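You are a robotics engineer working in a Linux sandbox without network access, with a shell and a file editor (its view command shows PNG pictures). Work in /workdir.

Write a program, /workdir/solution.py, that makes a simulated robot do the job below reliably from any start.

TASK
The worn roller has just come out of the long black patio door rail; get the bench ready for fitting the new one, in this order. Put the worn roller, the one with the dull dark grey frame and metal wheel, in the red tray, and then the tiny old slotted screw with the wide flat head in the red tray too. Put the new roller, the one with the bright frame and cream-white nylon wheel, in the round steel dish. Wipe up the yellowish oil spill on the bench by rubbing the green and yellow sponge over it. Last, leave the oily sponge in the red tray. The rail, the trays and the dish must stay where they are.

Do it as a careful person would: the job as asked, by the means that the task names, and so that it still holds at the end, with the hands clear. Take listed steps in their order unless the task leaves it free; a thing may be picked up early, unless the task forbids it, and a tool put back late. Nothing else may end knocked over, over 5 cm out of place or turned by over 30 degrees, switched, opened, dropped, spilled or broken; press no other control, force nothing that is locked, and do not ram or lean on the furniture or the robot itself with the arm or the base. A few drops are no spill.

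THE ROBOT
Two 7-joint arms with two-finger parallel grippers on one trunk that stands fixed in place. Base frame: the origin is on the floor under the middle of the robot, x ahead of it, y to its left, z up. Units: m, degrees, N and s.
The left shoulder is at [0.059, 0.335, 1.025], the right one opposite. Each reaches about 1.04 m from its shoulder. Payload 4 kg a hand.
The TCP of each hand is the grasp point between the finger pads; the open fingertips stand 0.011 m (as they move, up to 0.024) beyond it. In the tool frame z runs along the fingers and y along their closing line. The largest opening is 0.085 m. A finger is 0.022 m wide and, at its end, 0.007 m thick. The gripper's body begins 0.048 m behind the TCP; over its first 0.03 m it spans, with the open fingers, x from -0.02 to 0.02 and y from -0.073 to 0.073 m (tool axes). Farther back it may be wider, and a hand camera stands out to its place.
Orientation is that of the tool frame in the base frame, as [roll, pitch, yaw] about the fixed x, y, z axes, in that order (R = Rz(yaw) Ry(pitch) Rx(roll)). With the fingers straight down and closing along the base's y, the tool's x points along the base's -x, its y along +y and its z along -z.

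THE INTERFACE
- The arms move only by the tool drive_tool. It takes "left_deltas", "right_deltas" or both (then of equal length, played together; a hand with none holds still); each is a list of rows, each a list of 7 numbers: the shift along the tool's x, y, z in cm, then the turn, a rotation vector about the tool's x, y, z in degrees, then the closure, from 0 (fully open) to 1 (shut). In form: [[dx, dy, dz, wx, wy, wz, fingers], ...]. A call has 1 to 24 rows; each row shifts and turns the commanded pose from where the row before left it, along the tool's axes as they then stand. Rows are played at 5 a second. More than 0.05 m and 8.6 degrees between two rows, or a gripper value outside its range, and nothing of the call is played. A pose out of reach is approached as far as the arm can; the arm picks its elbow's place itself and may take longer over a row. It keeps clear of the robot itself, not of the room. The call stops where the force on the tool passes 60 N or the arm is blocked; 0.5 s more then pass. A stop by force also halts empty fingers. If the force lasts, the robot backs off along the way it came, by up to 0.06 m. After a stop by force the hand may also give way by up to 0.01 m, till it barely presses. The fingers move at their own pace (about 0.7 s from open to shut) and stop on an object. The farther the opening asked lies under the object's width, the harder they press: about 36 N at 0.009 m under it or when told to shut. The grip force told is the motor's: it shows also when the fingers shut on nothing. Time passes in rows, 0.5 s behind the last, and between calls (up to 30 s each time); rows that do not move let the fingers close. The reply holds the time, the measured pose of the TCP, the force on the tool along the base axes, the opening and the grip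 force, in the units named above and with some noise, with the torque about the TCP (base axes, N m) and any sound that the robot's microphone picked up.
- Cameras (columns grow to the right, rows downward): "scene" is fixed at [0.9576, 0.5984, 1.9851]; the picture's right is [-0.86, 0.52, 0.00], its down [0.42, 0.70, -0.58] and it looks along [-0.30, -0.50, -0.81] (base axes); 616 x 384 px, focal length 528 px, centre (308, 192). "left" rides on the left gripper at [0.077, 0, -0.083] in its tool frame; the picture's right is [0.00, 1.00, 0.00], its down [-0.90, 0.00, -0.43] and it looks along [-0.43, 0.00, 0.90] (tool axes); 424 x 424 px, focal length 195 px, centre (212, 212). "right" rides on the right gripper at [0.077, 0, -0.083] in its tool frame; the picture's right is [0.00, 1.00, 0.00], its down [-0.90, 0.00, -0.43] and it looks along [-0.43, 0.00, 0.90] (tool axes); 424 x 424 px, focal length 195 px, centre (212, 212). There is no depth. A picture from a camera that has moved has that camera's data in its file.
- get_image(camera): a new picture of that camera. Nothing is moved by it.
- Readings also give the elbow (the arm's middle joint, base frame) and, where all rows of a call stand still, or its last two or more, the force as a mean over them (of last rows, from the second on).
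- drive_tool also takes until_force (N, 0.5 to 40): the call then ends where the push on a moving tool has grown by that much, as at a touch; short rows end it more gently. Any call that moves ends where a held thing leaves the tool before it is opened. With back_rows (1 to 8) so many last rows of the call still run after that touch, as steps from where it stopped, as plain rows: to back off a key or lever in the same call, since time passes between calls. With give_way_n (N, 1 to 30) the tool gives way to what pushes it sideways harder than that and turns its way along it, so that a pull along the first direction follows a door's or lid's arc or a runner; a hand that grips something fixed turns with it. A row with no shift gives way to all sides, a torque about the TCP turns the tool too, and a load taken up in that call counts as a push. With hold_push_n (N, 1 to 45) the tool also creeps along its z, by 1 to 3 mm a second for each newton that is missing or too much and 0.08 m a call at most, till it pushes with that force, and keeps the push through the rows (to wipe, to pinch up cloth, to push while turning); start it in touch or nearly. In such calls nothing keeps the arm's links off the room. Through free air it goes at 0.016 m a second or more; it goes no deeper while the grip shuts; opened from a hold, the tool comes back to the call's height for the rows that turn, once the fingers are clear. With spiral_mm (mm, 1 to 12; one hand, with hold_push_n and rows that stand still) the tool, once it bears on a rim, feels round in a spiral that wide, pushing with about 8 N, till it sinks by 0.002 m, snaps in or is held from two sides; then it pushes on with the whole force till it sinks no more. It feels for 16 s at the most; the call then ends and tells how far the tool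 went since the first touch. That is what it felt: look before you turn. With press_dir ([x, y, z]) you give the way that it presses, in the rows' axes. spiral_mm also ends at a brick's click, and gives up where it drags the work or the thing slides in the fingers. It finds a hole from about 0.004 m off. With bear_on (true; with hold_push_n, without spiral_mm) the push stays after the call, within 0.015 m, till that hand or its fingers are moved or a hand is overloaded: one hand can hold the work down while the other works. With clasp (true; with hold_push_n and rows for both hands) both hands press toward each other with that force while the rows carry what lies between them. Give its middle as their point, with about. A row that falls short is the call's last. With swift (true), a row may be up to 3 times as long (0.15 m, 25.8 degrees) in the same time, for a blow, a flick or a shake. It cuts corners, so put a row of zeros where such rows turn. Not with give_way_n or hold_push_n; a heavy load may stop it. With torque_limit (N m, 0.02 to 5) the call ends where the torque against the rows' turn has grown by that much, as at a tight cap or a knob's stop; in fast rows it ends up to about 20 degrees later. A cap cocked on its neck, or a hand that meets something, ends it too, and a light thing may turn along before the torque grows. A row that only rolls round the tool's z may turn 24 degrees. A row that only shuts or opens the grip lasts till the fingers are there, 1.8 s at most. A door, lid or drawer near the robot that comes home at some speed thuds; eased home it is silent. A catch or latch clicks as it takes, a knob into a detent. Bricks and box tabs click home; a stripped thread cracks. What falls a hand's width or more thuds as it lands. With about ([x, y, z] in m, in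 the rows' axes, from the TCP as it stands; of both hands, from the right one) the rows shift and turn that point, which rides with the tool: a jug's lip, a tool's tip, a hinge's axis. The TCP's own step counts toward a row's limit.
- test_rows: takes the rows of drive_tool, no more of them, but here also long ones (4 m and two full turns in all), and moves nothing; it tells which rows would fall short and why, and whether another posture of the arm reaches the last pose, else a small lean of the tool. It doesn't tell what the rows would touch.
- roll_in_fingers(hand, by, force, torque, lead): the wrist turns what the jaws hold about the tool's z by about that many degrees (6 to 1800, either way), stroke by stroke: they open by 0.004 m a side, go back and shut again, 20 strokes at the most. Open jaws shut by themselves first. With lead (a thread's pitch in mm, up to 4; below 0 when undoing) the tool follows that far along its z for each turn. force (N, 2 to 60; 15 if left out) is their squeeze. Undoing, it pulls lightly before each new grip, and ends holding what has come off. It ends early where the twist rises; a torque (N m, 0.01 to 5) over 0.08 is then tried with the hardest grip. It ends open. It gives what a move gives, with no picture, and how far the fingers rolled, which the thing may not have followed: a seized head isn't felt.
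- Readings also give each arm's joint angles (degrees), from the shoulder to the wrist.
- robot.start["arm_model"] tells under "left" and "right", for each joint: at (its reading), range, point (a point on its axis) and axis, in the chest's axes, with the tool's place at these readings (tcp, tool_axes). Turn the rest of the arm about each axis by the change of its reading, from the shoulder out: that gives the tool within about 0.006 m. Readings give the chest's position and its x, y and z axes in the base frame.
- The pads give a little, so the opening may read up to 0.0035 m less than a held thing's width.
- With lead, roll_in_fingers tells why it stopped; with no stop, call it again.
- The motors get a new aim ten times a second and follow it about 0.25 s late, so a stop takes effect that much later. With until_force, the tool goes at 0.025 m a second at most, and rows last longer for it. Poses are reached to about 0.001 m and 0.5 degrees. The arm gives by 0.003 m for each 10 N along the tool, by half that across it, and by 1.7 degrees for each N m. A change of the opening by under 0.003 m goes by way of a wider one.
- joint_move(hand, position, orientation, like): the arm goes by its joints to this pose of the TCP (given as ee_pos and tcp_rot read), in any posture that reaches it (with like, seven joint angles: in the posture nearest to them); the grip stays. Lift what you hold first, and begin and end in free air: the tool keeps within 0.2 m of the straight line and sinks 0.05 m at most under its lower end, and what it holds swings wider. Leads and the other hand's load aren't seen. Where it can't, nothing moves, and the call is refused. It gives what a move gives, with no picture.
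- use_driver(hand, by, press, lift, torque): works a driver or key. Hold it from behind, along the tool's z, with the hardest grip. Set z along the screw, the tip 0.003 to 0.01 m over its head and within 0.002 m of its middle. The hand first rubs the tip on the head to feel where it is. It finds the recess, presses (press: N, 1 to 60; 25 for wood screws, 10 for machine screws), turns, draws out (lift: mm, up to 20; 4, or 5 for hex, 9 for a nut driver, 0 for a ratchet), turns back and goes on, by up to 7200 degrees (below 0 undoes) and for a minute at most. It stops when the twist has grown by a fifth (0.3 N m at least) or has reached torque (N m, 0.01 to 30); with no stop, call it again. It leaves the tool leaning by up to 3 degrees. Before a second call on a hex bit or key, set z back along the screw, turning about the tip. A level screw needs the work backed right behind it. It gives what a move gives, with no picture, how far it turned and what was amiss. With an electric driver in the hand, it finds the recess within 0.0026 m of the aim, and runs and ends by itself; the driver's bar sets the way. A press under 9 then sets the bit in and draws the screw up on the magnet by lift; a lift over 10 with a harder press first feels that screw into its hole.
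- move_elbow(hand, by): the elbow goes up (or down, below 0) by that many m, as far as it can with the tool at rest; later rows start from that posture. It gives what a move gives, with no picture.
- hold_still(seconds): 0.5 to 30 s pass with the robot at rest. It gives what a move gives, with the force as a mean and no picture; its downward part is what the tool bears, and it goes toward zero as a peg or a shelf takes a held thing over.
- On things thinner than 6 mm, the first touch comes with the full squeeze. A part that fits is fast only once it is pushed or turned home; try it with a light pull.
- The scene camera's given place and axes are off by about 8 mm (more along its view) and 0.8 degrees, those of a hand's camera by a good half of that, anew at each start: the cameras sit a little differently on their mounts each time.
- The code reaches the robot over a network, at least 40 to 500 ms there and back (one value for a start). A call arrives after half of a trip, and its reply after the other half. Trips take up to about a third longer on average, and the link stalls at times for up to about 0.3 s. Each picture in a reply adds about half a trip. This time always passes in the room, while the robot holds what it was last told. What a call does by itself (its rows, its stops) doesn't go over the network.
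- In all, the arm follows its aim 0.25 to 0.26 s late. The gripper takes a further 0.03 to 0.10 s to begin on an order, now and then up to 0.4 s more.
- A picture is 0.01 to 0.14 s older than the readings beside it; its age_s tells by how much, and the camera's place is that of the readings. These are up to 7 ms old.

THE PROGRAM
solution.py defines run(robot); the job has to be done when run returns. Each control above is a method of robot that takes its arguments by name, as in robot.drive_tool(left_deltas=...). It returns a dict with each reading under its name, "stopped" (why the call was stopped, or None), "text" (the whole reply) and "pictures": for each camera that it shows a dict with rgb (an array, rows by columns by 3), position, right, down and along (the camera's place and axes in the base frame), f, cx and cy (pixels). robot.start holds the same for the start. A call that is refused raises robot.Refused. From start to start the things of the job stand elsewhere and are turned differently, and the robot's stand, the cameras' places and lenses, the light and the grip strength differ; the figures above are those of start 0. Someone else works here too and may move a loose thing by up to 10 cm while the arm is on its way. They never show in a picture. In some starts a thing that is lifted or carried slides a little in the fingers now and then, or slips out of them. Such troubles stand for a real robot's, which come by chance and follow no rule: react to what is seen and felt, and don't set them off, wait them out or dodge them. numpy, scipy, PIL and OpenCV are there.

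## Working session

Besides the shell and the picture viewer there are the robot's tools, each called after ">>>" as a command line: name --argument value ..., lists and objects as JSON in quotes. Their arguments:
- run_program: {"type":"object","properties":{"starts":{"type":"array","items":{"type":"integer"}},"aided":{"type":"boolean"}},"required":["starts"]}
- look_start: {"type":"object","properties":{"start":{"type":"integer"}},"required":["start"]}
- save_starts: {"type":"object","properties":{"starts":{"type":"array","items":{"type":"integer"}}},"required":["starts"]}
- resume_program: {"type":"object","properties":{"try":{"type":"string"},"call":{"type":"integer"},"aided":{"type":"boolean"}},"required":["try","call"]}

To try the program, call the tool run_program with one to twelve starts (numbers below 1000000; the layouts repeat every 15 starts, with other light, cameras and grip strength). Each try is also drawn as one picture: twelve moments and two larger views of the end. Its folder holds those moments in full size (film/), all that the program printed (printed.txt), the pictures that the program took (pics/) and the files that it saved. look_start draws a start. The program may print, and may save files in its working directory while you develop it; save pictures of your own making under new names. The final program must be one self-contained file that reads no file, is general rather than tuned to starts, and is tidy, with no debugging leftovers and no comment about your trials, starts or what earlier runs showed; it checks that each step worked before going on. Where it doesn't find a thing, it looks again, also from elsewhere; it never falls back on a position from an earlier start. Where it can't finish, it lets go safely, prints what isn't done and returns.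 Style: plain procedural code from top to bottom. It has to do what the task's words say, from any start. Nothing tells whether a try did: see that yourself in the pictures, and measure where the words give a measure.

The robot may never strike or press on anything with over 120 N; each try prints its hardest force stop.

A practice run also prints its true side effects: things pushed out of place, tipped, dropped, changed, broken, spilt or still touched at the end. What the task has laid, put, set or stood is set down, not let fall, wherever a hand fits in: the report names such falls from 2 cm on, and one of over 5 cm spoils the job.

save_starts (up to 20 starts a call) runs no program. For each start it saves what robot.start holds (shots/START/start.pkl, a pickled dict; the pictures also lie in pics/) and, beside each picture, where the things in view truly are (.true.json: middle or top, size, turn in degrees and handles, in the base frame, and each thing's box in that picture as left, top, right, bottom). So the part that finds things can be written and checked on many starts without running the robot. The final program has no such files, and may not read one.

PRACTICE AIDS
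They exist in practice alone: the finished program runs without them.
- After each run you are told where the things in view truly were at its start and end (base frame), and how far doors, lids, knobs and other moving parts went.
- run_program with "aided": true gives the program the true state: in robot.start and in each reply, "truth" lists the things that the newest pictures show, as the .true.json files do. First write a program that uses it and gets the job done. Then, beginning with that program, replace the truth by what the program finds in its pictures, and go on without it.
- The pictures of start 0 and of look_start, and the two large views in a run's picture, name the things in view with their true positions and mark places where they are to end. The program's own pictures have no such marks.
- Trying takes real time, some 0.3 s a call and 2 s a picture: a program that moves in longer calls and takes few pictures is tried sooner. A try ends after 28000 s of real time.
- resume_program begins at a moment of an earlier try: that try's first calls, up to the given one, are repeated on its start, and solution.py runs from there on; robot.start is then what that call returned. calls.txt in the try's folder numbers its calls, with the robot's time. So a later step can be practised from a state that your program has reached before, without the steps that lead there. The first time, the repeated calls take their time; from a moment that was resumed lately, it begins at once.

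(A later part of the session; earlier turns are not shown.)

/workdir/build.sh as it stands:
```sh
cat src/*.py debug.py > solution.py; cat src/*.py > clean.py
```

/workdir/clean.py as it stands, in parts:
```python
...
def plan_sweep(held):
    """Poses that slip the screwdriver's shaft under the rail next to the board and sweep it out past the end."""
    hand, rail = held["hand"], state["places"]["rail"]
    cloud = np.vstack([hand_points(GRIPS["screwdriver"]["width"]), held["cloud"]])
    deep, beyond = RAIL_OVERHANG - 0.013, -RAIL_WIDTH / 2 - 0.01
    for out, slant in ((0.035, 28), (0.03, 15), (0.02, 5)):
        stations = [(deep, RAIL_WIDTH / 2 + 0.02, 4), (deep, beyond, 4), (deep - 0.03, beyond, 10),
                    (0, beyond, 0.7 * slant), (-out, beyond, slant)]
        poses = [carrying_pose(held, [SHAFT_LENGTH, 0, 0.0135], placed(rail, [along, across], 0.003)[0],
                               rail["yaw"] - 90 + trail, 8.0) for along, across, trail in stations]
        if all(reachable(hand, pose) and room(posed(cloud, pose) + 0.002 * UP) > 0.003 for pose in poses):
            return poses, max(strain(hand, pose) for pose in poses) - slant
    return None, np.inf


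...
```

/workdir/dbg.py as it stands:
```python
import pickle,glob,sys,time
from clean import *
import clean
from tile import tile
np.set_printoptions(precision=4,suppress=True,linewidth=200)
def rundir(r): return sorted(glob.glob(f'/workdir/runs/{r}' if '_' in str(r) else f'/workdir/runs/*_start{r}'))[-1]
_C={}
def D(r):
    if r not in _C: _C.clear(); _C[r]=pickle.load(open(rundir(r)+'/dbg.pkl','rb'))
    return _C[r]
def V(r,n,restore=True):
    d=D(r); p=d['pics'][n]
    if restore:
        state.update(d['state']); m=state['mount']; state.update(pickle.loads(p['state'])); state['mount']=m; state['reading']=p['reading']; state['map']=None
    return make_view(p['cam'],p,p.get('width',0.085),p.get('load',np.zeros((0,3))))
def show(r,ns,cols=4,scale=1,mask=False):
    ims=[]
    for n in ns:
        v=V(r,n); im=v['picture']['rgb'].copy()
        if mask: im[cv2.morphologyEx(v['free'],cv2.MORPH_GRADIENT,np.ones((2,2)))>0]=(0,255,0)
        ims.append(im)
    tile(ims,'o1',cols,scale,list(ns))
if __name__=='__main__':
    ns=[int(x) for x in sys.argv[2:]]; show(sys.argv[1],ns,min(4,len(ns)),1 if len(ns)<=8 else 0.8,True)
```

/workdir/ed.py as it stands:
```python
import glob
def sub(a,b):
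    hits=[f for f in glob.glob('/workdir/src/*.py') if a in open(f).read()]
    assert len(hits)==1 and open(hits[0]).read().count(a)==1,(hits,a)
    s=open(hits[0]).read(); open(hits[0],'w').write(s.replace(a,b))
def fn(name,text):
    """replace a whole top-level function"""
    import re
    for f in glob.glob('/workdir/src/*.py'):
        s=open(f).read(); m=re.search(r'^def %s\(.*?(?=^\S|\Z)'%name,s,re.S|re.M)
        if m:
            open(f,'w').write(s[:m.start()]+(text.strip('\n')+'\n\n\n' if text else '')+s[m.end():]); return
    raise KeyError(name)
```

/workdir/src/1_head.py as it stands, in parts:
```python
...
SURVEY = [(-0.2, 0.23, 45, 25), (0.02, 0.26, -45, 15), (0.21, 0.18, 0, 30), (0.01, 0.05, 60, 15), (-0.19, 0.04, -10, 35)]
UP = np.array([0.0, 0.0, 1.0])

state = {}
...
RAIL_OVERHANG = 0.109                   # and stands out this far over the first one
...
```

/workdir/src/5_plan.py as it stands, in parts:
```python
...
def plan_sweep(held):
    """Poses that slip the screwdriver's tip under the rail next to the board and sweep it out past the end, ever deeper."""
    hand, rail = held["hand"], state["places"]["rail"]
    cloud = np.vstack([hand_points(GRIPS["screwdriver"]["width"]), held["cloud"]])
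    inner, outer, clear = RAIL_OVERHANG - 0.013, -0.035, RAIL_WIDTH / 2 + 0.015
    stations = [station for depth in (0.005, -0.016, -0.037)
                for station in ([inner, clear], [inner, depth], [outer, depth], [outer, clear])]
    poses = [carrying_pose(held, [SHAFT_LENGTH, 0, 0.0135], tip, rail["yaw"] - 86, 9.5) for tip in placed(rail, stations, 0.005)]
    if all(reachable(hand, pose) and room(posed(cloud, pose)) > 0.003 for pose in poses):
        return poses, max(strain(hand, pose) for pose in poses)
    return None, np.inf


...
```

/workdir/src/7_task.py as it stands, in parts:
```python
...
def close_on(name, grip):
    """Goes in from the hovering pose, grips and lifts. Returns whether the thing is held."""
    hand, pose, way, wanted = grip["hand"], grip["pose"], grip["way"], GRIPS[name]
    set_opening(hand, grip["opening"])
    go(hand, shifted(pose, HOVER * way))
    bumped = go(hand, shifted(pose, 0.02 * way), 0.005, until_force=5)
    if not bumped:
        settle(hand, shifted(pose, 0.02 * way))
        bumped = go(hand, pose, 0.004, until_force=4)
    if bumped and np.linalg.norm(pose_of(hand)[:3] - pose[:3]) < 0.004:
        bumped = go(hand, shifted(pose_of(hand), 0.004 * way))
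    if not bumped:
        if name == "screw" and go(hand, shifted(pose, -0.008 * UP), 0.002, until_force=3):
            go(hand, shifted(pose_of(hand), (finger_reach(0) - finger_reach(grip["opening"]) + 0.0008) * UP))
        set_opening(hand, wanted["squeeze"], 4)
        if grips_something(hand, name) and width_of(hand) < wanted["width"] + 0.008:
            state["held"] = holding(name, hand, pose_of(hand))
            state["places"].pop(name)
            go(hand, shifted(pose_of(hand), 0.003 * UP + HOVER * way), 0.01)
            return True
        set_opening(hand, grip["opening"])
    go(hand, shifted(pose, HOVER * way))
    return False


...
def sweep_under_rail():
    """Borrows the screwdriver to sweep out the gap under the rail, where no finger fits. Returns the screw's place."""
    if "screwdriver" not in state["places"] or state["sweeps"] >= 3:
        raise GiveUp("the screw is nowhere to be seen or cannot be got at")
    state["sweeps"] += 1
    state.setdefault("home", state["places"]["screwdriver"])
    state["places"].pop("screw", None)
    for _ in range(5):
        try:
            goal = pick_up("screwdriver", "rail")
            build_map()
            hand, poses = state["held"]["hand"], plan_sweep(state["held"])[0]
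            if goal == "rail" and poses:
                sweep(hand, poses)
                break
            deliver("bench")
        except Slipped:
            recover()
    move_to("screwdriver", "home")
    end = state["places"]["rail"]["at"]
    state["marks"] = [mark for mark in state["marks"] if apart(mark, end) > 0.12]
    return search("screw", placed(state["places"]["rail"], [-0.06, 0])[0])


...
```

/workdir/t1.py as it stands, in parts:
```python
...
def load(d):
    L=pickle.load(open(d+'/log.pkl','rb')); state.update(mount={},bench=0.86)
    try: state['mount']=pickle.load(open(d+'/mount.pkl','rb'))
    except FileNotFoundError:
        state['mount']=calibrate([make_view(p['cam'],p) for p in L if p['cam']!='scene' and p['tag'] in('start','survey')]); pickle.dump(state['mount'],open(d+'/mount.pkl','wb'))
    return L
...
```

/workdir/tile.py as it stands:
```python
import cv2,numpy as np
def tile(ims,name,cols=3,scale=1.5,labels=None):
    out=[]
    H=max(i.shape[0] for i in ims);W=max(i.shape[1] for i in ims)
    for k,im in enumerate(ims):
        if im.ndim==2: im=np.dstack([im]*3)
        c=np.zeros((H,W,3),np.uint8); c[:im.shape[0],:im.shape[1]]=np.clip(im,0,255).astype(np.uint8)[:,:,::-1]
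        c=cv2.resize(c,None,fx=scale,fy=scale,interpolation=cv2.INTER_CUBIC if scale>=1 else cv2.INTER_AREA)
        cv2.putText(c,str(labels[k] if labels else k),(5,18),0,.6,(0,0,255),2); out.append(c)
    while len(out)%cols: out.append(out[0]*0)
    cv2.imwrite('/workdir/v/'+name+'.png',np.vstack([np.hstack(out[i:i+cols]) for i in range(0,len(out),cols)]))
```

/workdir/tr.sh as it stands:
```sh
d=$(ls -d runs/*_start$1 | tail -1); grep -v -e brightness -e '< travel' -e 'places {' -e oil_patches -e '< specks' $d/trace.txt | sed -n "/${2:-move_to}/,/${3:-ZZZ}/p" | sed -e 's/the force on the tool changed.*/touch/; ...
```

>>> resume_program --try "020_start13" --call 129 --aided true

```text
start 13: the program ran to its end; ended at 354 s after 61 calls; force stops 0; side effects: sponge was laid on the spill, not wiped over it; picture: runs/021_start13/film.png
truly, at the start (base frame, m): worn door roller middle [0.468, 0.083, 0.918], turned -70.0 degrees; red scrap tray middle [0.68, 0.17, 0.875], turned -90.0 degrees; new nylon roller middle [0.766, -0.104, 0.867], turned 102.0 degrees; parts dish middle [0.482, -0.257, 0.882], turned -159.0 degrees; sponge middle [0.83, 0.163, 0.876]; worn wheel at the rail's vice end middle [0.452, 0.099, 0.918], turned to 0.0 degrees (shut 0.0, open 360.0); deck board offcut middle [0.488, 0.234, 0.872], turned -90.0 degrees; driver chuck middle [0.453, -0.429, 0.885], turned to -0.0 degrees (shut 0.0, open 360.0); torque collar middle [0.451, -0.456, 0.885], turned to 80.0 degrees (shut 0.0, open 240.0); driver trigger middle [0.489, -0.494, 0.885], slid to -0.0 (shut 0.0, open 0.008); direction switch middle [0.419, -0.506, 0.885], slid to 0.014 (shut 0.0, open 0.014); cordless driver middle [0.499, -0.52, 0.885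], turned 86.0 degrees; orange front battery latch middle [0.593, -0.498, 0.885], turned to -0.0 degrees (shut 0.0, open 7.0); nylon roller wheel middle [0.78, -0.123, 0.867], turned to -0.0 degrees (shut 0.0, open 360.0)
truly, at the end (base frame, m): worn door roller middle [0.68, 0.126, 0.871], turned -45.0 degrees; red scrap tray middle [0.68, 0.17, 0.875], turned -90.0 degrees; old slotted screw middle [0.48, -0.256, 0.868], turned 144.0 degrees; new nylon roller middle [0.766, -0.104, 0.867], turned 102.0 degrees; parts dish middle [0.482, -0.257, 0.882], turned -159.0 degrees; sponge middle [0.83, 0.163, 0.876]; driver chuck middle [0.453, -0.429, 0.885], turned to -0.0 degrees (shut 0.0, open 360.0); torque collar middle [0.451, -0.456, 0.885], turned to 80.0 degrees (shut 0.0, open 240.0); driver trigger middle [0.489, -0.494, 0.885], slid to -0.0 (shut 0.0, open 0.008); direction switch middle [0.419, -0.506, 0.885], slid to 0.014 (shut 0.0, open 0.014); cordless driver middle [0.499, -0.52, 0.885], turned 86.0 degrees; orange front battery latch middle [0.593, -0.498, 0.885], turned to -0.0 degrees (shut 0.0, open 7.0); orange-latched battery middle [0.583, -0.526, 0.885], turned 86.0 degrees; flat screwdriver middle [0.75, -0.246, 0.873], turned 174.0 degrees; nylon roller wheel middle [0.78, -0.123, 0.867], turned to -0.0 degrees (shut 0.0, open 360.0)
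truly, parts that move: worn wheel at the rail's vice end turns from 0 (shut) to 360 (open) degrees: 0 at the start, 0 to 1.8 on the way, 1.8 at the end; driver chuck turns from 0 (shut) to 360 (open) degrees: -0 at the start, -0 to -0 on the way, -0 at the end; torque collar turns from 0 (shut) to 240 (open) degrees: 80 at the start, 80 to 80 on the way, 80 at the end; driver trigger slides from 0 (shut) to 8 (open) mm: -0 at the start, -0 to -0 on the way, -0 at the end; direction switch slides from 0 (shut) to 14 (open) mm: 14 at the start, 14 to 14 on the way, 14 at the end; orange front battery latch turns from 0 (shut) to 7 (open) degrees: -0 at the start, -0 to -0 on the way, -0 at the end; nylon roller wheel turns from 0 (shut) to 360 (open) degrees: -0 at the start, -0 to -0 on the way, -0 at the end
held [([0.473, 0.01, 0.916], 146.0, 78)] 0.0177
down [([0.551, -0.127, 0.864], 160.0, 79)] 0.085
{'at': array([ 0.54962027, -0.12867115,  0.85968322]), 'yaw': 0.0, 'side': 1, 'score': 0.0}
held [([0.544, -0.122, 0.917], 160.0, 79)] 0.0174
down [([0.48, -0.256, 0.868], 144.0, 79)] 0.0846
{'at': array([ 0.45855871, -0.38491237,  0.85968322]), 'yaw': 0.0, 'side': 1, 'score': 0.0}
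GiveUp('the screw is nowhere to be seen or cannot be got at')
```

```bash
cd /workdir && python - <<'E'
from ed import *
sub("sweep it out past the end, ever deeper.","sweep it out past the end.")
sub("""    stations = [station for depth in (0.005, -0.016, -0.037)
                for station in ([inner, clear], [inner, depth], [outer, depth], [outer, clear])]
""","""    depth = SWEEP_DEPTHS[state["sweeps"] - 1]
    stations = [[inner, clear], [inner, -depth], [outer, -depth], [outer, clear]]
""")
sub("inner, outer, clear = RAIL_OVERHANG - 0.013, -0.035,","inner, outer, clear = RAIL_OVERHANG - 0.013, -0.04,")
sub("UP = np.array([0.0","SWEEP_DEPTHS = (0.018, 0.036, 0.0, 0.026)   # how far past the rail's middle the screwdriver's tip goes, sweep by sweep\nUP = np.array([0.0")
sub('state["sweeps"] >= 3','state["sweeps"] == len(SWEEP_DEPTHS)')
sub('wanted["width"] + 0.008','wanted["width"] + 0.01')
E
sh build.sh; python - <<'E'
from dbg import *
last={}
for p in D(3)['pics']:
    for t in p['truth']:
        if t['name'] in('red scrap tray','old slotted screw','sponge'):
            k=(t['centre'],t.get('yaw'),t.get('tilt'))
            if last.get(t['name'])!=k: print(p['n'],p['call'],t['name'],k); last[t['name']]=k
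E
sh tr.sh 3 'move_to sponge'
```

```text
0 5 red scrap tray ([0.73, 0.17, 0.875], -90.0, 0)
0 5 old slotted screw ([0.562, 0.016, 0.868], 0.0, 0)
0 5 sponge ([0.77, 0.02, 0.876], None, None)
19 67 old slotted screw ([0.676, 0.228, 0.946], -2.0, 12)
20 76 old slotted screw ([0.766, 0.147, 0.868], 8.0, 79)
27 117 red scrap tray ([0.73, 0.172, 0.875], -89.0, 0)
27 117 old slotted screw ([0.766, 0.149, 0.868], 9.0, 79)
27 117 sponge ([0.54, 0.026, 0.95], None, None)
28 119 sponge ([0.624, 0.231, 0.946], None, None)
29 128 red scrap tray ([0.73, 0.174, 0.875], -89.0, 0)
29 128 old slotted screw ([0.766, 0.151, 0.868], 9.0, 79)
29 128 sponge ([0.724, 0.208, 0.88], None, None)
> move_to sponge red tray
 > deliver red tray
 #118 left 9 t 260.5 [0.616, 0.2366, 0.9715] F [0.4, 0.3, -1.1] w 0.0404 g 5.1 
 #119 pic v28 left
 < spot red tray [v28] [0.7311 0.1695 0.8596] 0.12 => {at=[0.7291 0.1705 0.8596] score=0.5056 yaw=90.02} 
 > set_down [ 0.725 0.2069 0.9024 360.0158 43.9007]
 #120 left 5 t 263.2 [0.7237, 0.2052, 0.9495] F [-0.9, -0.2, 0.3] w 0.0404 g 4.3 
 #121 left 1 uf=6 t 264.2 [0.7242, 0.208, 0.9465] F [0.5, 0.5, 0.3] w 0.0404 g 4.0 
 #122 left 1 uf=6 t 265.2 [0.726, 0.2066, 0.9468] F [-1.0, 0.3, 0.1] w 0.0404 g 5.6 
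 #123 left 7 uf=4 t 267.2 [0.7232, 0.2082, 0.9138] F [0.1, 0.5, -0.8] w 0.0404 g 4.2 
 #124 left 8 uf=3 t 269.5 [0.7256, 0.2068, 0.9057] F [-0.8, 0.5, 1.6] w 0.0409 g 5.6  row 8 : touch
 #125 left 5 t 271.7 [0.7256, 0.2076, 0.9044] F [-0.5, 0.0, -1.2] w 0.0626 g 0.7 
 #126 left 6 t 273.6 [0.7262, 0.2061, 0.9646] F [0.2, 1.0, 0.5] w 0.0626 g 0.3 
 < set_down => None (69.4s)
 < deliver => None (86.8s)
 > look_after sponge
 #127 left 3 t 275.2 [0.7262, 0.2064, 0.9646] F [0.8, 0.2, 0.1] w 0.0851 g 0.1 
 #128 pic v29 left
 < spot sponge [v29] [0.7319 0.2053 0.8669] 0.035 => {at=[0.7222 0.2082 0.8636] score=0.4394 yaw=-178.5} 
 < look_after => None (6.1s)
< move_to => None (92.9s)
 #129 left 14 t 279.0 [0.3574, 0.4542, 1.166] F [0.3, 0.4, -0.7] w 0.0851 g 0.0 
```

>>> run_program --starts '[6,7,8,9,10,11,12,13]' --aided true

```text
start 6: the program ran to its end; ended at 340 s after 165 calls; force stops 0; side effects: none; picture: runs/022_start6/film.png
truly, at the start (base frame, m): worn door roller middle [0.468, 0.133, 0.918], turned -70.0 degrees; red scrap tray middle [0.68, 0.22, 0.875], turned -90.0 degrees; new nylon roller middle [0.739, -0.071, 0.867], turned -140.0 degrees; parts dish middle [0.488, -0.228, 0.882], turned -139.0 degrees; sponge middle [0.84, 0.222, 0.876]; worn wheel at the rail's vice end middle [0.452, 0.149, 0.918], turned to 0.0 degrees (shut 0.0, open 360.0); deck board offcut middle [0.488, 0.284, 0.872], turned -90.0 degrees; driver chuck middle [0.453, -0.379, 0.885], turned to -0.0 degrees (shut 0.0, open 360.0); torque collar middle [0.451, -0.406, 0.885], turned to 80.0 degrees (shut 0.0, open 240.0)
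truly, at the end (base frame, m): worn door roller middle [0.679, 0.176, 0.871], turned -46.0 degrees; red scrap tray middle [0.68, 0.22, 0.875], turned -90.0 degrees; old slotted screw middle [0.709, 0.201, 0.868], turned 101.0 degrees; new nylon roller middle [0.485, -0.235, 0.871], turned -165.0 degrees; parts dish middle [0.488, -0.228, 0.882], turned -139.0 degrees; sponge middle [0.673, 0.242, 0.88]; direction switch middle [0.419, -0.456, 0.885], slid to 0.014 (shut 0.0, open 0.014); patio door rail middle [0.479, 0.52, 0.898], turned -90.0 degrees; torque collar middle [0.451, -0.406, 0.885], turned to 80.0 degrees (shut 0.0, open 240.0); cordless driver middle [0.499, -0.47, 0.885], turned 86.0 degrees; driver chuck middle [0.453, -0.379, 0.885], turned to -0.0 degrees (shut 0.0, open 360.0); driver trigger middle [0.489, -0.444, 0.885], slid to -0.0 (shut 0.0, open 0.008); deck board offcut middle [0.488, 0.284, 0.872], turned -90.0 degrees; orange-latched battery middle [0.583, -0.476, 0.885], turned 86.0 degrees; orange front battery latch middle [0.593, -0.448, 0.885], turned to -0.0 degrees (shut 0.0, open 7.0); orange rear battery latch middle [0.589, -0.504, 0.885], turned to -0.0 degrees (shut 0.0, open 7.0)
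truly, parts that move: worn wheel at the rail's vice end turns from 0 (shut) to 360 (open) degrees: 0 at the start, 0 to 3.9 on the way, 3.9 at the end; driver chuck turns from 0 (shut) to 360 (open) degrees: -0 at the start, -0 to -0 on the way, -0 at the end; torque collar turns from 0 (shut) to 240 (open) degrees: 80 at the start, 80 to 80 on the way, 80 at the end; direction switch slides from 0 (shut) to 14 (open) mm: 14 at the start, 14 to 14 on the way, 14 at the end; driver trigger slides from 0 (shut) to 8 (open) mm: -0 at the start, -0 to -0 on the way, -0 at the end; orange front battery latch turns from 0 (shut) to 7 (open) degrees: -0 at the start, -0 to -0 on the way, -0 at the end; nylon roller wheel turns from 0 (shut) to 360 (open) degrees: -0 at the start, -0 to 0.4 on the way, 0.2 at the end; pliers handle turns from 0 (shut) to 26 (open) degrees: 11 at the start, 11 to 11 on the way, 11 at the end
The job is done.

start 7: the program ran to its end; ended at 441 s after 177 calls; force stops 0; side effects: none; picture: runs/022_start7/film.png
truly, at the start (base frame, m): worn door roller middle [0.518, 0.083, 0.918], turned -70.0 degrees; red scrap tray middle [0.73, 0.17, 0.875], turned -90.0 degrees; old slotted screw middle [0.545, 0.039, 0.868], turned 61.0 degrees; new nylon roller middle [0.82, -0.082, 0.867], turned 26.0 degrees; parts dish middle [0.572, -0.268, 0.882], turned -66.0 degrees; sponge middle [0.909, 0.195, 0.876]; driver chuck middle [0.503, -0.428, 0.885], turned to -0.0 degrees (shut 0.0, open 360.0); worn wheel at the rail's vice end middle [0.502, 0.099, 0.918], turned to 0.0 degrees (shut 0.0, open 360.0); torque collar middle [0.502, -0.456, 0.885], turned to 80.0 degrees (shut 0.0, open 240.0); direction switch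 middle [0.469, -0.506, 0.885], slid to 0.014 (shut 0.0, open 0.014); driver trigger middle [0.539, -0.494, 0.885], slid to -0.0 (shut 0.0, open 0.008); cordless driver middle [0.549, -0.52, 0.885], turned 86.0 degrees; deck board offcut middle [0.538, 0.234, 0.872], turned -90.0 degrees; orange front battery latch middle [0.643, -0.498, 0.885], turned to -0.0 degrees (shut 0.0, open 7.0)
truly, at the end (base frame, m): worn door roller middle [0.732, 0.124, 0.871], turned -45.0 degrees; red scrap tray middle [0.731, 0.169, 0.875], turned -90.0 degrees; old slotted screw middle [0.766, 0.149, 0.872], turned -27.0 degrees; new nylon roller middle [0.579, -0.263, 0.871], turned -1.0 degrees; parts dish middle [0.572, -0.268, 0.882], turned -66.0 degrees; sponge middle [0.727, 0.192, 0.88]; direction switch middle [0.469, -0.506, 0.885], slid to 0.014 (shut 0.0, open 0.014); torque collar middle [0.502, -0.456, 0.885], turned to 80.0 degrees (shut 0.0, open 240.0); patio door rail middle [0.529, 0.47, 0.898], turned -90.0 degrees; driver chuck middle [0.503, -0.428, 0.885], turned to -0.0 degrees (shut 0.0, open 360.0); cordless driver middle [0.549, -0.52, 0.885], turned 86.0 degrees; driver trigger middle [0.539, -0.494, 0.885], slid to -0.0 (shut 0.0, open 0.008); nylon roller wheel middle [0.558, -0.272, 0.871], turned to 2.3 degrees (shut 0.0, open 360.0); orange front battery latch middle [0.643, -0.498, 0.885], turned to -0.0 degrees (shut 0.0, open 7.0); orange-latched battery middle [0.633, -0.526, 0.885], turned 86.0 degrees; deck board offcut middle [0.538, 0.234, 0.872], turned -90.0 degrees
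truly, parts that move: driver chuck turns from 0 (shut) to 360 (open) degrees: -0 at the start, -0 to -0 on the way, -0 at the end; worn wheel at the rail's vice end turns from 0 (shut) to 360 (open) degrees: 0 at the start, 0 to 2.6 on the way, 2.6 at the end; torque collar turns from 0 (shut) to 240 (open) degrees: 80 at the start, 80 to 80 on the way, 80 at the end; direction switch slides from 0 (shut) to 14 (open) mm: 14 at the start, 14 to 14 on the way, 14 at the end; driver trigger slides from 0 (shut) to 8 (open) mm: -0 at the start, -0 to -0 on the way, -0 at the end; orange front battery latch turns from 0 (shut) to 7 (open) degrees: -0 at the start, -0 to -0 on the way, -0 at the end; nylon roller wheel turns from 0 (shut) to 360 (open) degrees: -0 at the start, -0 to 2.3 on the way, 2.3 at the end; pliers handle turns from 0 (shut) to 26 (open) degrees: 11 at the start, 11 to 11 on the way, 11 at the end
The job is done.

start 8: the program ran to its end; ended at 266 s after 132 calls; force stops 0; side effects: none; picture: runs/022_start8/film.png
truly, at the start (base frame, m): worn door roller middle [0.518, 0.183, 0.918], turned -70.0 degrees; red scrap tray middle [0.73, 0.27, 0.875], turned -90.0 degrees; new nylon roller middle [0.803, -0.297, 0.867], turned 128.0 degrees; parts dish middle [0.552, -0.183, 0.882], turned 133.0 degrees; sponge middle [0.77, 0.12, 0.876]; worn wheel at the rail's vice end middle [0.502, 0.199, 0.918], turned to 0.0 degrees (shut 0.0, open 360.0); driver chuck middle [0.503, -0.328, 0.885], turned to -0.0 degrees (shut 0.0, open 360.0); deck board offcut middle [0.538, 0.334, 0.872], turned -90.0 degrees; torque collar middle [0.502, -0.356, 0.885], turned to 80.0 degrees (shut 0.0, open 240.0); direction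 switch middle [0.469, -0.406, 0.885], slid to 0.014 (shut 0.0, open 0.014); driver trigger middle [0.539, -0.394, 0.885], slid to -0.0 (shut 0.0, open 0.008)
truly, at the end (base frame, m): worn door roller middle [0.73, 0.229, 0.871], turned -45.0 degrees; red scrap tray middle [0.73, 0.27, 0.875], turned -90.0 degrees; old slotted screw middle [0.768, 0.253, 0.872], turned -98.0 degrees; new nylon roller middle [0.551, -0.188, 0.871], turned -165.0 degrees; parts dish middle [0.552, -0.183, 0.882], turned 133.0 degrees; sponge middle [0.723, 0.297, 0.88]; direction switch middle [0.469, -0.406, 0.885], slid to 0.014 (shut 0.0, open 0.014); cordless driver middle [0.549, -0.42, 0.885], turned 86.0 degrees; torque collar middle [0.502, -0.356, 0.885], turned to 80.0 degrees (shut 0.0, open 240.0); patio door rail middle [0.529, 0.57, 0.898], turned -90.0 degrees; driver trigger middle [0.539, -0.394, 0.885], slid to -0.0 (shut 0.0, open 0.008); driver chuck middle [0.503, -0.328, 0.885], turned to -0.0 degrees (shut 0.0, open 360.0); deck board offcut middle [0.538, 0.334, 0.872], turned -90.0 degrees; orange-latched battery middle [0.633, -0.426, 0.885], turned 86.0 degrees; orange front battery latch middle [0.643, -0.398, 0.885], turned to -0.0 degrees (shut 0.0, open 7.0)
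truly, parts that move: worn wheel at the rail's vice end turns from 0 (shut) to 360 (open) degrees: 0 at the start, 0 to 2 on the way, 2 at the end; driver chuck turns from 0 (shut) to 360 (open) degrees: -0 at the start, -0 to -0 on the way, -0 at the end; torque collar turns from 0 (shut) to 240 (open) degrees: 80 at the start, 80 to 80 on the way, 80 at the end; direction switch slides from 0 (shut) to 14 (open) mm: 14 at the start, 14 to 14 on the way, 14 at the end; driver trigger slides from 0 (shut) to 8 (open) mm: -0 at the start, -0 to -0 on the way, -0 at the end; orange front battery latch turns from 0 (shut) to 7 (open) degrees: -0 at the start, -0 to -0 on the way, -0 at the end; nylon roller wheel turns from 0 (shut) to 360 (open) degrees: -0 at the start, -0.1 to 0.3 on the way, 0.3 at the end; pliers handle turns from 0 (shut) to 26 (open) degrees: 11 at the start, 11 to 11 on the way, 11 at the end
The job is done.

start 9: the program ran to its end; ended at 259 s after 131 calls; force stops 0; side effects: none; picture: runs/022_start9/film.png
truly, at the start (base frame, m): worn door roller middle [0.518, 0.133, 0.918], turned -70.0 degrees; red scrap tray middle [0.73, 0.22, 0.875], turned -90.0 degrees; old slotted screw middle [0.484, 0.103, 0.868], turned -33.0 degrees; new nylon roller middle [0.746, -0.341, 0.867], turned 75.0 degrees; parts dish middle [0.575, -0.204, 0.882], turned 33.0 degrees; sponge middle [0.881, -0.054, 0.876]; worn wheel at the rail's vice end middle [0.502, 0.149, 0.918], turned to 0.0 degrees (shut 0.0, open 360.0); deck board offcut middle [0.538, 0.284, 0.872], turned -90.0 degrees; driver chuck middle [0.503, -0.378, 0.885], turned to -0.0 degrees (shut 0.0, open 360.0); torque collar middle [0.502, -0.406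, 0.885], turned to 80.0 degrees (shut 0.0, open 240.0); patio door rail middle [0.529, 0.52, 0.898], turned -90.0 degrees
truly, at the end (base frame, m): worn door roller middle [0.732, 0.173, 0.871], turned -45.0 degrees; red scrap tray middle [0.73, 0.22, 0.875], turned -90.0 degrees; old slotted screw middle [0.765, 0.202, 0.872], turned -33.0 degrees; new nylon roller middle [0.578, -0.196, 0.871], turned 30.0 degrees; parts dish middle [0.575, -0.204, 0.882], turned 33.0 degrees; sponge middle [0.733, 0.242, 0.88]; direction switch middle [0.469, -0.456, 0.885], slid to 0.014 (shut 0.0, open 0.014); patio door rail middle [0.529, 0.52, 0.898], turned -90.0 degrees; torque collar middle [0.502, -0.406, 0.885], turned to 80.0 degrees (shut 0.0, open 240.0); driver chuck middle [0.503, -0.378, 0.885], turned to -0.0 degrees (shut 0.0, open 360.0); cordless driver middle [0.549, -0.47, 0.885], turned 86.0 degrees; driver trigger middle [0.539, -0.444, 0.885], slid to -0.0 (shut 0.0, open 0.008); deck board offcut middle [0.538, 0.284, 0.872], turned -90.0 degrees; orange-latched battery middle [0.633, -0.476, 0.885], turned 86.0 degrees; nylon roller wheel middle [0.564, -0.215, 0.871], turned to 1.1 degrees (shut 0.0, open 360.0)
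truly, parts that move: worn wheel at the rail's vice end turns from 0 (shut) to 360 (open) degrees: 0 at the start, 0 to 1.1 on the way, 1.1 at the end; driver chuck turns from 0 (shut) to 360 (open) degrees: -0 at the start, -0 to -0 on the way, -0 at the end; torque collar turns from 0 (shut) to 240 (open) degrees: 80 at the start, 80 to 80 on the way, 80 at the end; direction switch slides from 0 (shut) to 14 (open) mm: 14 at the start, 14 to 14 on the way, 14 at the end; driver trigger slides from 0 (shut) to 8 (open) mm: -0 at the start, -0 to -0 on the way, -0 at the end; nylon roller wheel turns from 0 (shut) to 360 (open) degrees: -0 at the start, -0 to 1.1 on the way, 1.1 at the end; orange front battery latch turns from 0 (shut) to 7 (open) degrees: -0 at the start, -0 to -0 on the way, -0 at the end; pliers handle turns from 0 (shut) to 26 (open) degrees: 11 at the start, 11 to 11 on the way, 11 at the end
The job is done.

start 10: the program ran to its end; ended at 290 s after 120 calls; force stops 0; side effects: none; picture: runs/022_start10/film.png
truly, at the start (base frame, m): worn door roller middle [0.568, 0.083, 0.918], turned -70.0 degrees; red scrap tray middle [0.78, 0.17, 0.875], turned -90.0 degrees; new nylon roller middle [0.822, -0.103, 0.867], turned -160.0 degrees; parts dish middle [0.584, -0.263, 0.882], turned -164.0 degrees; sponge middle [0.932, -0.079, 0.876]; driver chuck middle [0.553, -0.428, 0.885], turned to -0.0 degrees (shut 0.0, open 360.0); torque collar middle [0.552, -0.456, 0.885], turned to 80.0 degrees (shut 0.0, open 240.0); patio door rail middle [0.579, 0.47, 0.898], turned -90.0 degrees; direction switch middle [0.519, -0.506, 0.885], slid to 0.014 (shut 0.0, open 0.014); driver trigger middle [0.589,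 -0.494, 0.885], slid to -0.0 (shut 0.0, open 0.008); cordless driver middle [0.599, -0.52, 0.885], turned 86.0 degrees; worn wheel at the rail's vice end middle [0.552, 0.099, 0.918], turned to 0.0 degrees (shut 0.0, open 360.0); deck board offcut middle [0.594, 0.772, 0.872], turned -86.0 degrees
truly, at the end (base frame, m): worn door roller middle [0.783, 0.128, 0.871], turned -46.0 degrees; red scrap tray middle [0.78, 0.17, 0.875], turned -90.0 degrees; old slotted screw middle [0.817, 0.152, 0.872], turned -56.0 degrees; new nylon roller middle [0.583, -0.271, 0.871], turned -165.0 degrees; parts dish middle [0.584, -0.263, 0.882], turned -164.0 degrees; sponge middle [0.78, 0.196, 0.88]; direction switch middle [0.519, -0.506, 0.885], slid to 0.014 (shut 0.0, open 0.014); torque collar middle [0.552, -0.456, 0.885], turned to 80.0 degrees (shut 0.0, open 240.0); driver chuck middle [0.553, -0.428, 0.885], turned to -0.0 degrees (shut 0.0, open 360.0); patio door rail middle [0.579, 0.47, 0.898], turned -90.0 degrees; cordless driver middle [0.599, -0.52, 0.885], turned 86.0 degrees; driver trigger middle [0.589, -0.494, 0.885], slid to -0.0 (shut 0.0, open 0.008); nylon roller wheel middle [0.6, -0.256, 0.871], turned to -0.4 degrees (shut 0.0, open 360.0); deck board offcut middle [0.588, 0.234, 0.872], turned -90.0 degrees; orange front battery latch middle [0.693, -0.498, 0.885], turned to -0.0 degrees (shut 0.0, open 7.0); orange-latched battery middle [0.683, -0.526, 0.885], turned 86.0 degrees
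truly, parts that move: driver chuck turns from 0 (shut) to 360 (open) degrees: -0 at the start, -0 to -0 on the way, -0 at the end; torque collar turns from 0 (shut) to 240 (open) degrees: 80 at the start, 80 to 80 on the way, 80 at the end; direction switch slides from 0 (shut) to 14 (open) mm: 14 at the start, 14 to 14 on the way, 14 at the end; driver trigger slides from 0 (shut) to 8 (open) mm: -0 at the start, -0 to -0 on the way, -0 at the end; worn wheel at the rail's vice end turns from 0 (shut) to 360 (open) degrees: 0 at the start, 0 to 1.1 on the way, 1.1 at the end; orange front battery latch turns from 0 (shut) to 7 (open) degrees: -0 at the start, -0 to -0 on the way, -0 at the end; nylon roller wheel turns from 0 (shut) to 360 (open) degrees: -0 at the start, -0.6 to -0 on the way, -0.4 at the end; pliers handle turns from 0 (shut) to 26 (open) degrees: 11 at the start, 11 to 11 on the way, 11 at the end
The job is done.

start 11: the program ran to its end; ended at 364 s after 148 calls; force stops 0; side effects: none; picture: runs/022_start11/film.png
truly, at the start (base frame, m): worn door roller middle [0.468, 0.083, 0.918], turned -70.0 degrees; red scrap tray middle [0.68, 0.17, 0.875], turned -90.0 degrees; new nylon roller middle [0.792, -0.32, 0.867], turned -15.0 degrees; parts dish middle [0.458, -0.217, 0.882], turned -169.0 degrees; sponge middle [0.739, -0.121, 0.876]; worn wheel at the rail's vice end middle [0.452, 0.099, 0.918], turned to 0.0 degrees (shut 0.0, open 360.0); deck board offcut middle [0.488, 0.234, 0.872], turned -90.0 degrees; driver chuck middle [0.453, -0.428, 0.885], turned to -0.0 degrees (shut 0.0, open 360.0); torque collar middle [0.452, -0.456, 0.885], turned to 80.0 degrees (shut 0.0, open 240.0); patio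 door rail middle [0.479, 0.47, 0.898], turned -90.0 degrees; direction switch middle [0.419, -0.506, 0.885], slid to 0.014 (shut 0.0, open 0.014)
truly, at the end (base frame, m): worn door roller middle [0.68, 0.127, 0.871], turned -45.0 degrees; red scrap tray middle [0.68, 0.17, 0.875], turned -90.0 degrees; old slotted screw middle [0.72, 0.151, 0.872], turned -154.0 degrees; new nylon roller middle [0.46, -0.209, 0.871], turned 30.0 degrees; parts dish middle [0.458, -0.217, 0.882], turned -169.0 degrees; sponge middle [0.671, 0.196, 0.88]; direction switch middle [0.419, -0.506, 0.885], slid to 0.014 (shut 0.0, open 0.014); patio door rail middle [0.479, 0.47, 0.898], turned -90.0 degrees; torque collar middle [0.452, -0.456, 0.885], turned to 80.0 degrees (shut 0.0, open 240.0); driver chuck middle [0.453, -0.428, 0.885], turned to -0.0 degrees (shut 0.0, open 360.0); cordless driver middle [0.499, -0.52, 0.885], turned 86.0 degrees; driver trigger middle [0.489, -0.494, 0.885], slid to -0.0 (shut 0.0, open 0.008); orange-latched battery middle [0.583, -0.526, 0.885], turned 86.0 degrees; nylon roller wheel middle [0.446, -0.228, 0.871], turned to 1.9 degrees (shut 0.0, open 360.0); deck board offcut middle [0.488, 0.234, 0.872], turned -90.0 degrees
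truly, parts that move: worn wheel at the rail's vice end turns from 0 (shut) to 360 (open) degrees: 0 at the start, 0 to 3 on the way, 3 at the end; driver chuck turns from 0 (shut) to 360 (open) degrees: -0 at the start, -0 to -0 on the way, -0 at the end; torque collar turns from 0 (shut) to 240 (open) degrees: 80 at the start, 80 to 80 on the way, 80 at the end; direction switch slides from 0 (shut) to 14 (open) mm: 14 at the start, 14 to 14 on the way, 14 at the end; driver trigger slides from 0 (shut) to 8 (open) mm: -0 at the start, -0 to -0 on the way, -0 at the end; orange front battery latch turns from 0 (shut) to 7 (open) degrees: -0 at the start, -0 to -0 on the way, -0 at the end; nylon roller wheel turns from 0 (shut) to 360 (open) degrees: -0 at the start, -0 to 1.9 on the way, 1.9 at the end; pliers handle turns from 0 (shut) to 26 (open) degrees: 11 at the start, 11 to 11 on the way, 11 at the end
The job is done.

start 12: the program ran to its end; ended at 410 s after 160 calls; force stops 0; side effects: none; picture: runs/022_start12/film.png
truly, at the start (base frame, m): worn door roller middle [0.568, 0.133, 0.918], turned -70.0 degrees; red scrap tray middle [0.78, 0.22, 0.875], turned -90.0 degrees; old slotted screw middle [0.704, -0.109, 0.868], turned -78.0 degrees; new nylon roller middle [0.804, -0.078, 0.867], turned 127.0 degrees; parts dish middle [0.612, -0.236, 0.882], turned 175.0 degrees; sponge middle [0.82, 0.07, 0.876]; driver chuck middle [0.553, -0.378, 0.885], turned to -0.0 degrees (shut 0.0, open 360.0); worn wheel at the rail's vice end middle [0.552, 0.149, 0.918], turned to 0.0 degrees (shut 0.0, open 360.0); torque collar middle [0.552, -0.406, 0.885], turned to 80.0 degrees (shut 0.0, open 240.0); direction switch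 middle [0.519, -0.456, 0.885], slid to 0.014 (shut 0.0, open 0.014); driver trigger middle [0.589, -0.444, 0.885], slid to -0.0 (shut 0.0, open 0.008); cordless driver middle [0.599, -0.47, 0.885], turned 86.0 degrees; deck board offcut middle [0.588, 0.284, 0.872], turned -90.0 degrees
truly, at the end (base frame, m): worn door roller middle [0.766, 0.198, 0.871], turned -1.0 degrees; red scrap tray middle [0.78, 0.22, 0.875], turned -90.0 degrees; old slotted screw middle [0.811, 0.201, 0.872], turned -47.0 degrees; new nylon roller middle [0.569, -0.179, 0.871], turned 106.0 degrees; parts dish middle [0.576, -0.182, 0.882], turned 176.0 degrees; sponge middle [0.774, 0.248, 0.88]; direction switch middle [0.519, -0.456, 0.885], slid to 0.014 (shut 0.0, open 0.014); torque collar middle [0.552, -0.406, 0.885], turned to 80.0 degrees (shut 0.0, open 240.0); driver chuck middle [0.553, -0.378, 0.885], turned to -0.0 degrees (shut 0.0, open 360.0); patio door rail middle [0.579, 0.52, 0.898], turned -90.0 degrees; cordless driver middle [0.599, -0.47, 0.885], turned 86.0 degrees; driver trigger middle [0.589, -0.444, 0.885], slid to -0.0 (shut 0.0, open 0.008); deck board offcut middle [0.588, 0.284, 0.872], turned -90.0 degrees
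truly, parts that move: driver chuck turns from 0 (shut) to 360 (open) degrees: -0 at the start, -0 to -0 on the way, -0 at the end; worn wheel at the rail's vice end turns from 0 (shut) to 360 (open) degrees: 0 at the start, 0 to 3.9 on the way, 3.9 at the end; torque collar turns from 0 (shut) to 240 (open) degrees: 80 at the start, 80 to 80 on the way, 80 at the end; direction switch slides from 0 (shut) to 14 (open) mm: 14 at the start, 14 to 14 on the way, 14 at the end; driver trigger slides from 0 (shut) to 8 (open) mm: -0 at the start, -0 to -0 on the way, -0 at the end; nylon roller wheel turns from 0 (shut) to 360 (open) degrees: -0 at the start, -2.9 to -0 on the way, -2.9 at the end; orange front battery latch turns from 0 (shut) to 7 (open) degrees: -0 at the start, -0 to -0 on the way, -0 at the end; pliers handle turns from 0 (shut) to 26 (open) degrees: 11 at the start, 11 to 11 on the way, 11 at the end
The job is done.

start 13: the program ran to its end; ended at 347 s after 175 calls; force stops 0; side effects: none; picture: runs/022_start13/film.png
truly, at the start (base frame, m): worn door roller middle [0.468, 0.083, 0.918], turned -70.0 degrees; red scrap tray middle [0.68, 0.17, 0.875], turned -90.0 degrees; new nylon roller middle [0.766, -0.104, 0.867], turned 102.0 degrees; parts dish middle [0.482, -0.257, 0.882], turned -159.0 degrees; sponge middle [0.83, 0.163, 0.876]; worn wheel at the rail's vice end middle [0.452, 0.099, 0.918], turned to 0.0 degrees (shut 0.0, open 360.0); deck board offcut middle [0.488, 0.234, 0.872], turned -90.0 degrees; driver chuck middle [0.453, -0.429, 0.885], turned to -0.0 degrees (shut 0.0, open 360.0); torque collar middle [0.451, -0.456, 0.885], turned to 80.0 degrees (shut 0.0, open 240.0); driver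 trigger middle [0.489, -0.494, 0.885], slid to -0.0 (shut 0.0, open 0.008); direction switch middle [0.419, -0.506, 0.885], slid to 0.014 (shut 0.0, open 0.014); cordless driver middle [0.499, -0.52, 0.885], turned 86.0 degrees; orange front battery latch middle [0.593, -0.498, 0.885], turned to -0.0 degrees (shut 0.0, open 7.0); nylon roller wheel middle [0.78, -0.123, 0.867], turned to -0.0 degrees (shut 0.0, open 360.0)
truly, at the end (base frame, m): worn door roller middle [0.681, 0.128, 0.871], turned -45.0 degrees; red scrap tray middle [0.68, 0.17, 0.875], turned -90.0 degrees; old slotted screw middle [0.707, 0.152, 0.868], turned -176.0 degrees; new nylon roller middle [0.476, -0.255, 0.871], turned 91.0 degrees; parts dish middle [0.482, -0.257, 0.882], turned -159.0 degrees; sponge middle [0.673, 0.192, 0.88]; direction switch middle [0.419, -0.506, 0.885], slid to 0.014 (shut 0.0, open 0.014); patio door rail middle [0.479, 0.47, 0.898], turned -90.0 degrees; torque collar middle [0.451, -0.456, 0.885], turned to 80.0 degrees (shut 0.0, open 240.0); driver chuck middle [0.453, -0.429, 0.885], turned to -0.0 degrees (shut 0.0, open 360.0); cordless driver middle [0.499, -0.52, 0.885], turned 86.0 degrees; driver trigger middle [0.489, -0.494, 0.885], slid to -0.0 (shut 0.0, open 0.008); orange front battery latch middle [0.593, -0.498, 0.885], turned to -0.0 degrees (shut 0.0, open 7.0); orange-latched battery middle [0.583, -0.526, 0.885], turned 86.0 degrees; nylon roller wheel middle [0.486, -0.276, 0.871], turned to -2.4 degrees (shut 0.0, open 360.0); deck board offcut middle [0.488, 0.234, 0.872], turned -90.0 degrees
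truly, parts that move: worn wheel at the rail's vice end turns from 0 (shut) to 360 (open) degrees: 0 at the start, 0 to 2 on the way, 2 at the end; driver chuck turns from 0 (shut) to 360 (open) degrees: -0 at the start, -0 to -0 on the way, -0 at the end; torque collar turns from 0 (shut) to 240 (open) degrees: 80 at the start, 80 to 80 on the way, 80 at the end; driver trigger slides from 0 (shut) to 8 (open) mm: -0 at the start, -0 to -0 on the way, -0 at the end; direction switch slides from 0 (shut) to 14 (open) mm: 14 at the start, 14 to 14 on the way, 14 at the end; orange front battery latch turns from 0 (shut) to 7 (open) degrees: -0 at the start, -0 to -0 on the way, -0 at the end; nylon roller wheel turns from 0 (shut) to 360 (open) degrees: -0 at the start, -2.4 to -0 on the way, -2.4 at the end; pliers handle turns from 0 (shut) to 26 (open) degrees: 11 at the start, 11 to 11 on the way, 11 at the end
The job is done.
```

```bash
cd /workdir && mkdir -p bak && cp -r src bak/src_022 && cp clean.py bak/clean_022.py
cat > ev.py <<'E'
import sys,glob,re,pickle,numpy as np
for d in sorted(sum((glob.glob(f'/workdir/runs/{a}*') for a in sys.argv[1:]),[]),key=lambda d:[int(x) for x in re.findall(r'\d+',d)]):
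    ev=[]
    for l in open(d+'/trace.txt'):
        l=l.strip()
        m=re.match(r'> (search|drag_nearer|recover|sweep_under_rail|rub|deliver bench) ?([a-z ]*)',l)
        if m: ev.append((m[1]+' '+m[2]).strip().replace('_nearer','').replace('deliver bench','relay'))
        if l.startswith('< close_on => False'): ev.append('MISS')
    last={};mv=[]
    for p in pickle.load(open(d+'/dbg.pkl','rb'))['pics']:
        for t in p['truth'] or []:
            if t['name'] in('red scrap tray','parts dish','patio door rail','blue parts tray','flat screwdriver','old hollow rivet','cordless driver'):
                c=np.array(t['centre']); l=last.setdefault(t['name'],c)
                if np.linalg.norm(c-l)>0.0015: mv.append(f"{t['name'].split()[-1]}@v{p['n']}:{np.linalg.norm(c-l)*1000:.0f}"); last[t['name']]=c
    print(d.split('/')[-1],'|'.join(ev),' ## ',' '.join(mv))
E
python ev.py 016_start14 018_start[1-5] 022 | cut -c1-250
```

```text
016_start14 drag new roller|relay|search new roller|drag sponge|rub  ##  
018_start1 rub  ##  
018_start2 rub  ##  
018_start3 rub  ##  tray@v27:2 rivet@v27:2 tray@v29:2 rivet@v29:3
018_start4 relay|rub  ##  dish@v17:79
018_start5 rub  ##  
018_start13 sweep_under_rail|search screw|search screw|search screw|search screw|search screw|search screw|search screw|search screw|search screw|search screw|search screw|search screw|search screw|search screw|search screw|search screw|search screw|
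022_start6 sweep_under_rail|search screw|rub  ##  
022_start7 drag sponge|rub  ##  
022_start8 rub  ##  
022_start9 rub  ##  
022_start10 rub  ##  
022_start11 rub  ##  
022_start12 drag sponge|rub  ##  dish@v25:65
022_start13 sweep_under_rail|search screw|rub  ##  screwdriver@v19:2
```

```bash
cd /workdir && ls runs | tail -12 && ls bak && cmp clean.py bak/clean_022.py && sh tr.sh 4 'move_to worn' 'move_to new' | grep -e '^ *[<>]' -e pic | cut -c1-150 | head -50
```

```text
018_start5
019_start13
020_start13
021_start13
022_start10
022_start11
022_start12
022_start13
022_start6
022_start7
022_start8
022_start9
clean_022.py
src_022
> move_to worn roller red tray
 > pick_up worn roller red tray
 < plan_grip worn roller red tray => {hand=left pose=[ 0.4551 0.0988 0.9366 -70.7993 0. ] opening=0.0695 way=[-0. -0. 1.] cost=3.169 goal=red tray} (5
 #31 pic v11 left
 < spot worn roller [v11] [0.4675 0.0825 0.9116] 0.015 => {at=[0.4668 0.0823 0.9116] score=0.4892 yaw=-70.79} 
 < plan_grip worn roller red tray => {hand=left pose=[ 0.4544 0.0987 0.9366 -70.7942 0. ] opening=0.0695 way=[-0. -0. 1.] cost=1.783 goal=red tray} (6
 #33 pic v12 left
 < spot worn roller [v12] [0.4668 0.0823 0.9116] 0.015 => {at=[0.4669 0.0826 0.9116] score=0.4181 yaw=-70.8} 
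 < spot worn roller [v11,v12] [0.4669 0.0826 0.9116] 0.008 => {at=[0.4669 0.0826 0.9116] score=0.4791 yaw=-70.64} 
 < plan_grip worn roller red tray => {hand=left pose=[ 0.4545 0.0989 0.9366 -70.6395 0. ] opening=0.0695 way=[-0. -0. 1.] cost=1.779 goal=red tray} (5
 > close_on worn roller {hand=left pose=[ 0.4545 0.0989 0.9366 -70.6395 0. ] opening=0.0695 way=[-0. -0. 1.] cost=1.779 goal=red tray}
 < close_on => True (25.2s)
 < pick_up => red tray (83.3s)
 > deliver red tray
 #43 pic v13 left
 < spot red tray [v13] [0.6805 0.1705 0.8596] 0.12 => {at=[0.6785 0.1694 0.8596] score=0.4245 yaw=90.01} 
 > set_down [ 0.6624 0.1363 0.889 315.0057 0.1 ]
 < set_down => None (21.0s)
 < deliver => None (28.7s)
 > look_after worn roller
 #51 pic v14 left
 < spot worn roller [v14] [0.681 0.1273 0.8636] 0.035 => {at=[0.68 0.1264 0.8636] score=0.4702 yaw=-45.68} 
 < look_after => None (3.8s)
< move_to => None (115.9s)
> identify_screw
 #54 pic v15 right
 #56 pic v16 right
 < spot screw [v15] [ 0.9965 -0.2495 0.8696] 0.012 => None 
 < spot screw [v16] [ 0.9965 -0.2495 0.8696] 0.012 => None 
 < spot screw [v15,v16] [ 0.9965 -0.2495 0.8696] 0.12 => None 
 #58 pic v17 right
 #60 pic v18 right
 < spot screw [v17] [ 0.4525 -0.1755 0.8696] 0.012 => {at=[ 0.4515 -0.1759 0.8596] score=0.3286 yaw=4.535} 
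 < spot screw [v18] [ 0.4525 -0.1755 0.8696] 0.012 => {at=[ 0.453 -0.176 0.8596] score=0.382 yaw=-0.05199} 
< identify_screw => True (32.7s)
> move_to screw red tray
 > pick_up screw red tray
 < plan_grip screw red tray => {hand=left pose=[ 0.4515 -0.1729 0.8876 269.9606 10. ] opening=0.04 way=[0.0001 0.1736 0.9848] cost=14.58 goal=red tray
 #64 pic v19 left
 < spot screw [v19] [ 0.4515 -0.1759 0.8596] 0.015 => {at=[ 0.4511 -0.1763 0.8596] score=0.3729 yaw=0.09418} 
 < plan_grip screw red tray => {hand=left pose=[ 0.4511 -0.1733 0.8876 269.9606 10. ] opening=0.04 way=[0.0001 0.1736 0.9848] cost=6.591 goal=red tray
 #66 pic v20 left
 < spot screw [v20] [ 0.4511 -0.1763 0.8596] 0.015 => {at=[ 0.4505 -0.1755 0.8596] score=0.3037 yaw=0.05507} 
 < spot screw [v19,v20] [ 0.4505 -0.1755 0.8596] 0.008 => {at=[ 0.4506 -0.1758 0.8596] score=0.2846 yaw=4.504} 
 < plan_grip screw red tray => {hand=left pose=[ 0.4506 -0.1728 0.8876 269.9606 10. ] opening=0.04 way=[0.0001 0.1736 0.9848] cost=6.592 goal=red tray
 > close_on screw {hand=left pose=[ 0.4506 -0.1728 0.8876 269.9606 10. ] opening=0.04 way=[0.0001 0.1736 0.9848] cost=6.592 goal=red tray}
 < close_on => True (17.0s)
 < pick_up => red tray (38.1s)
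 > deliver red tray
 #75 pic v21 left
```

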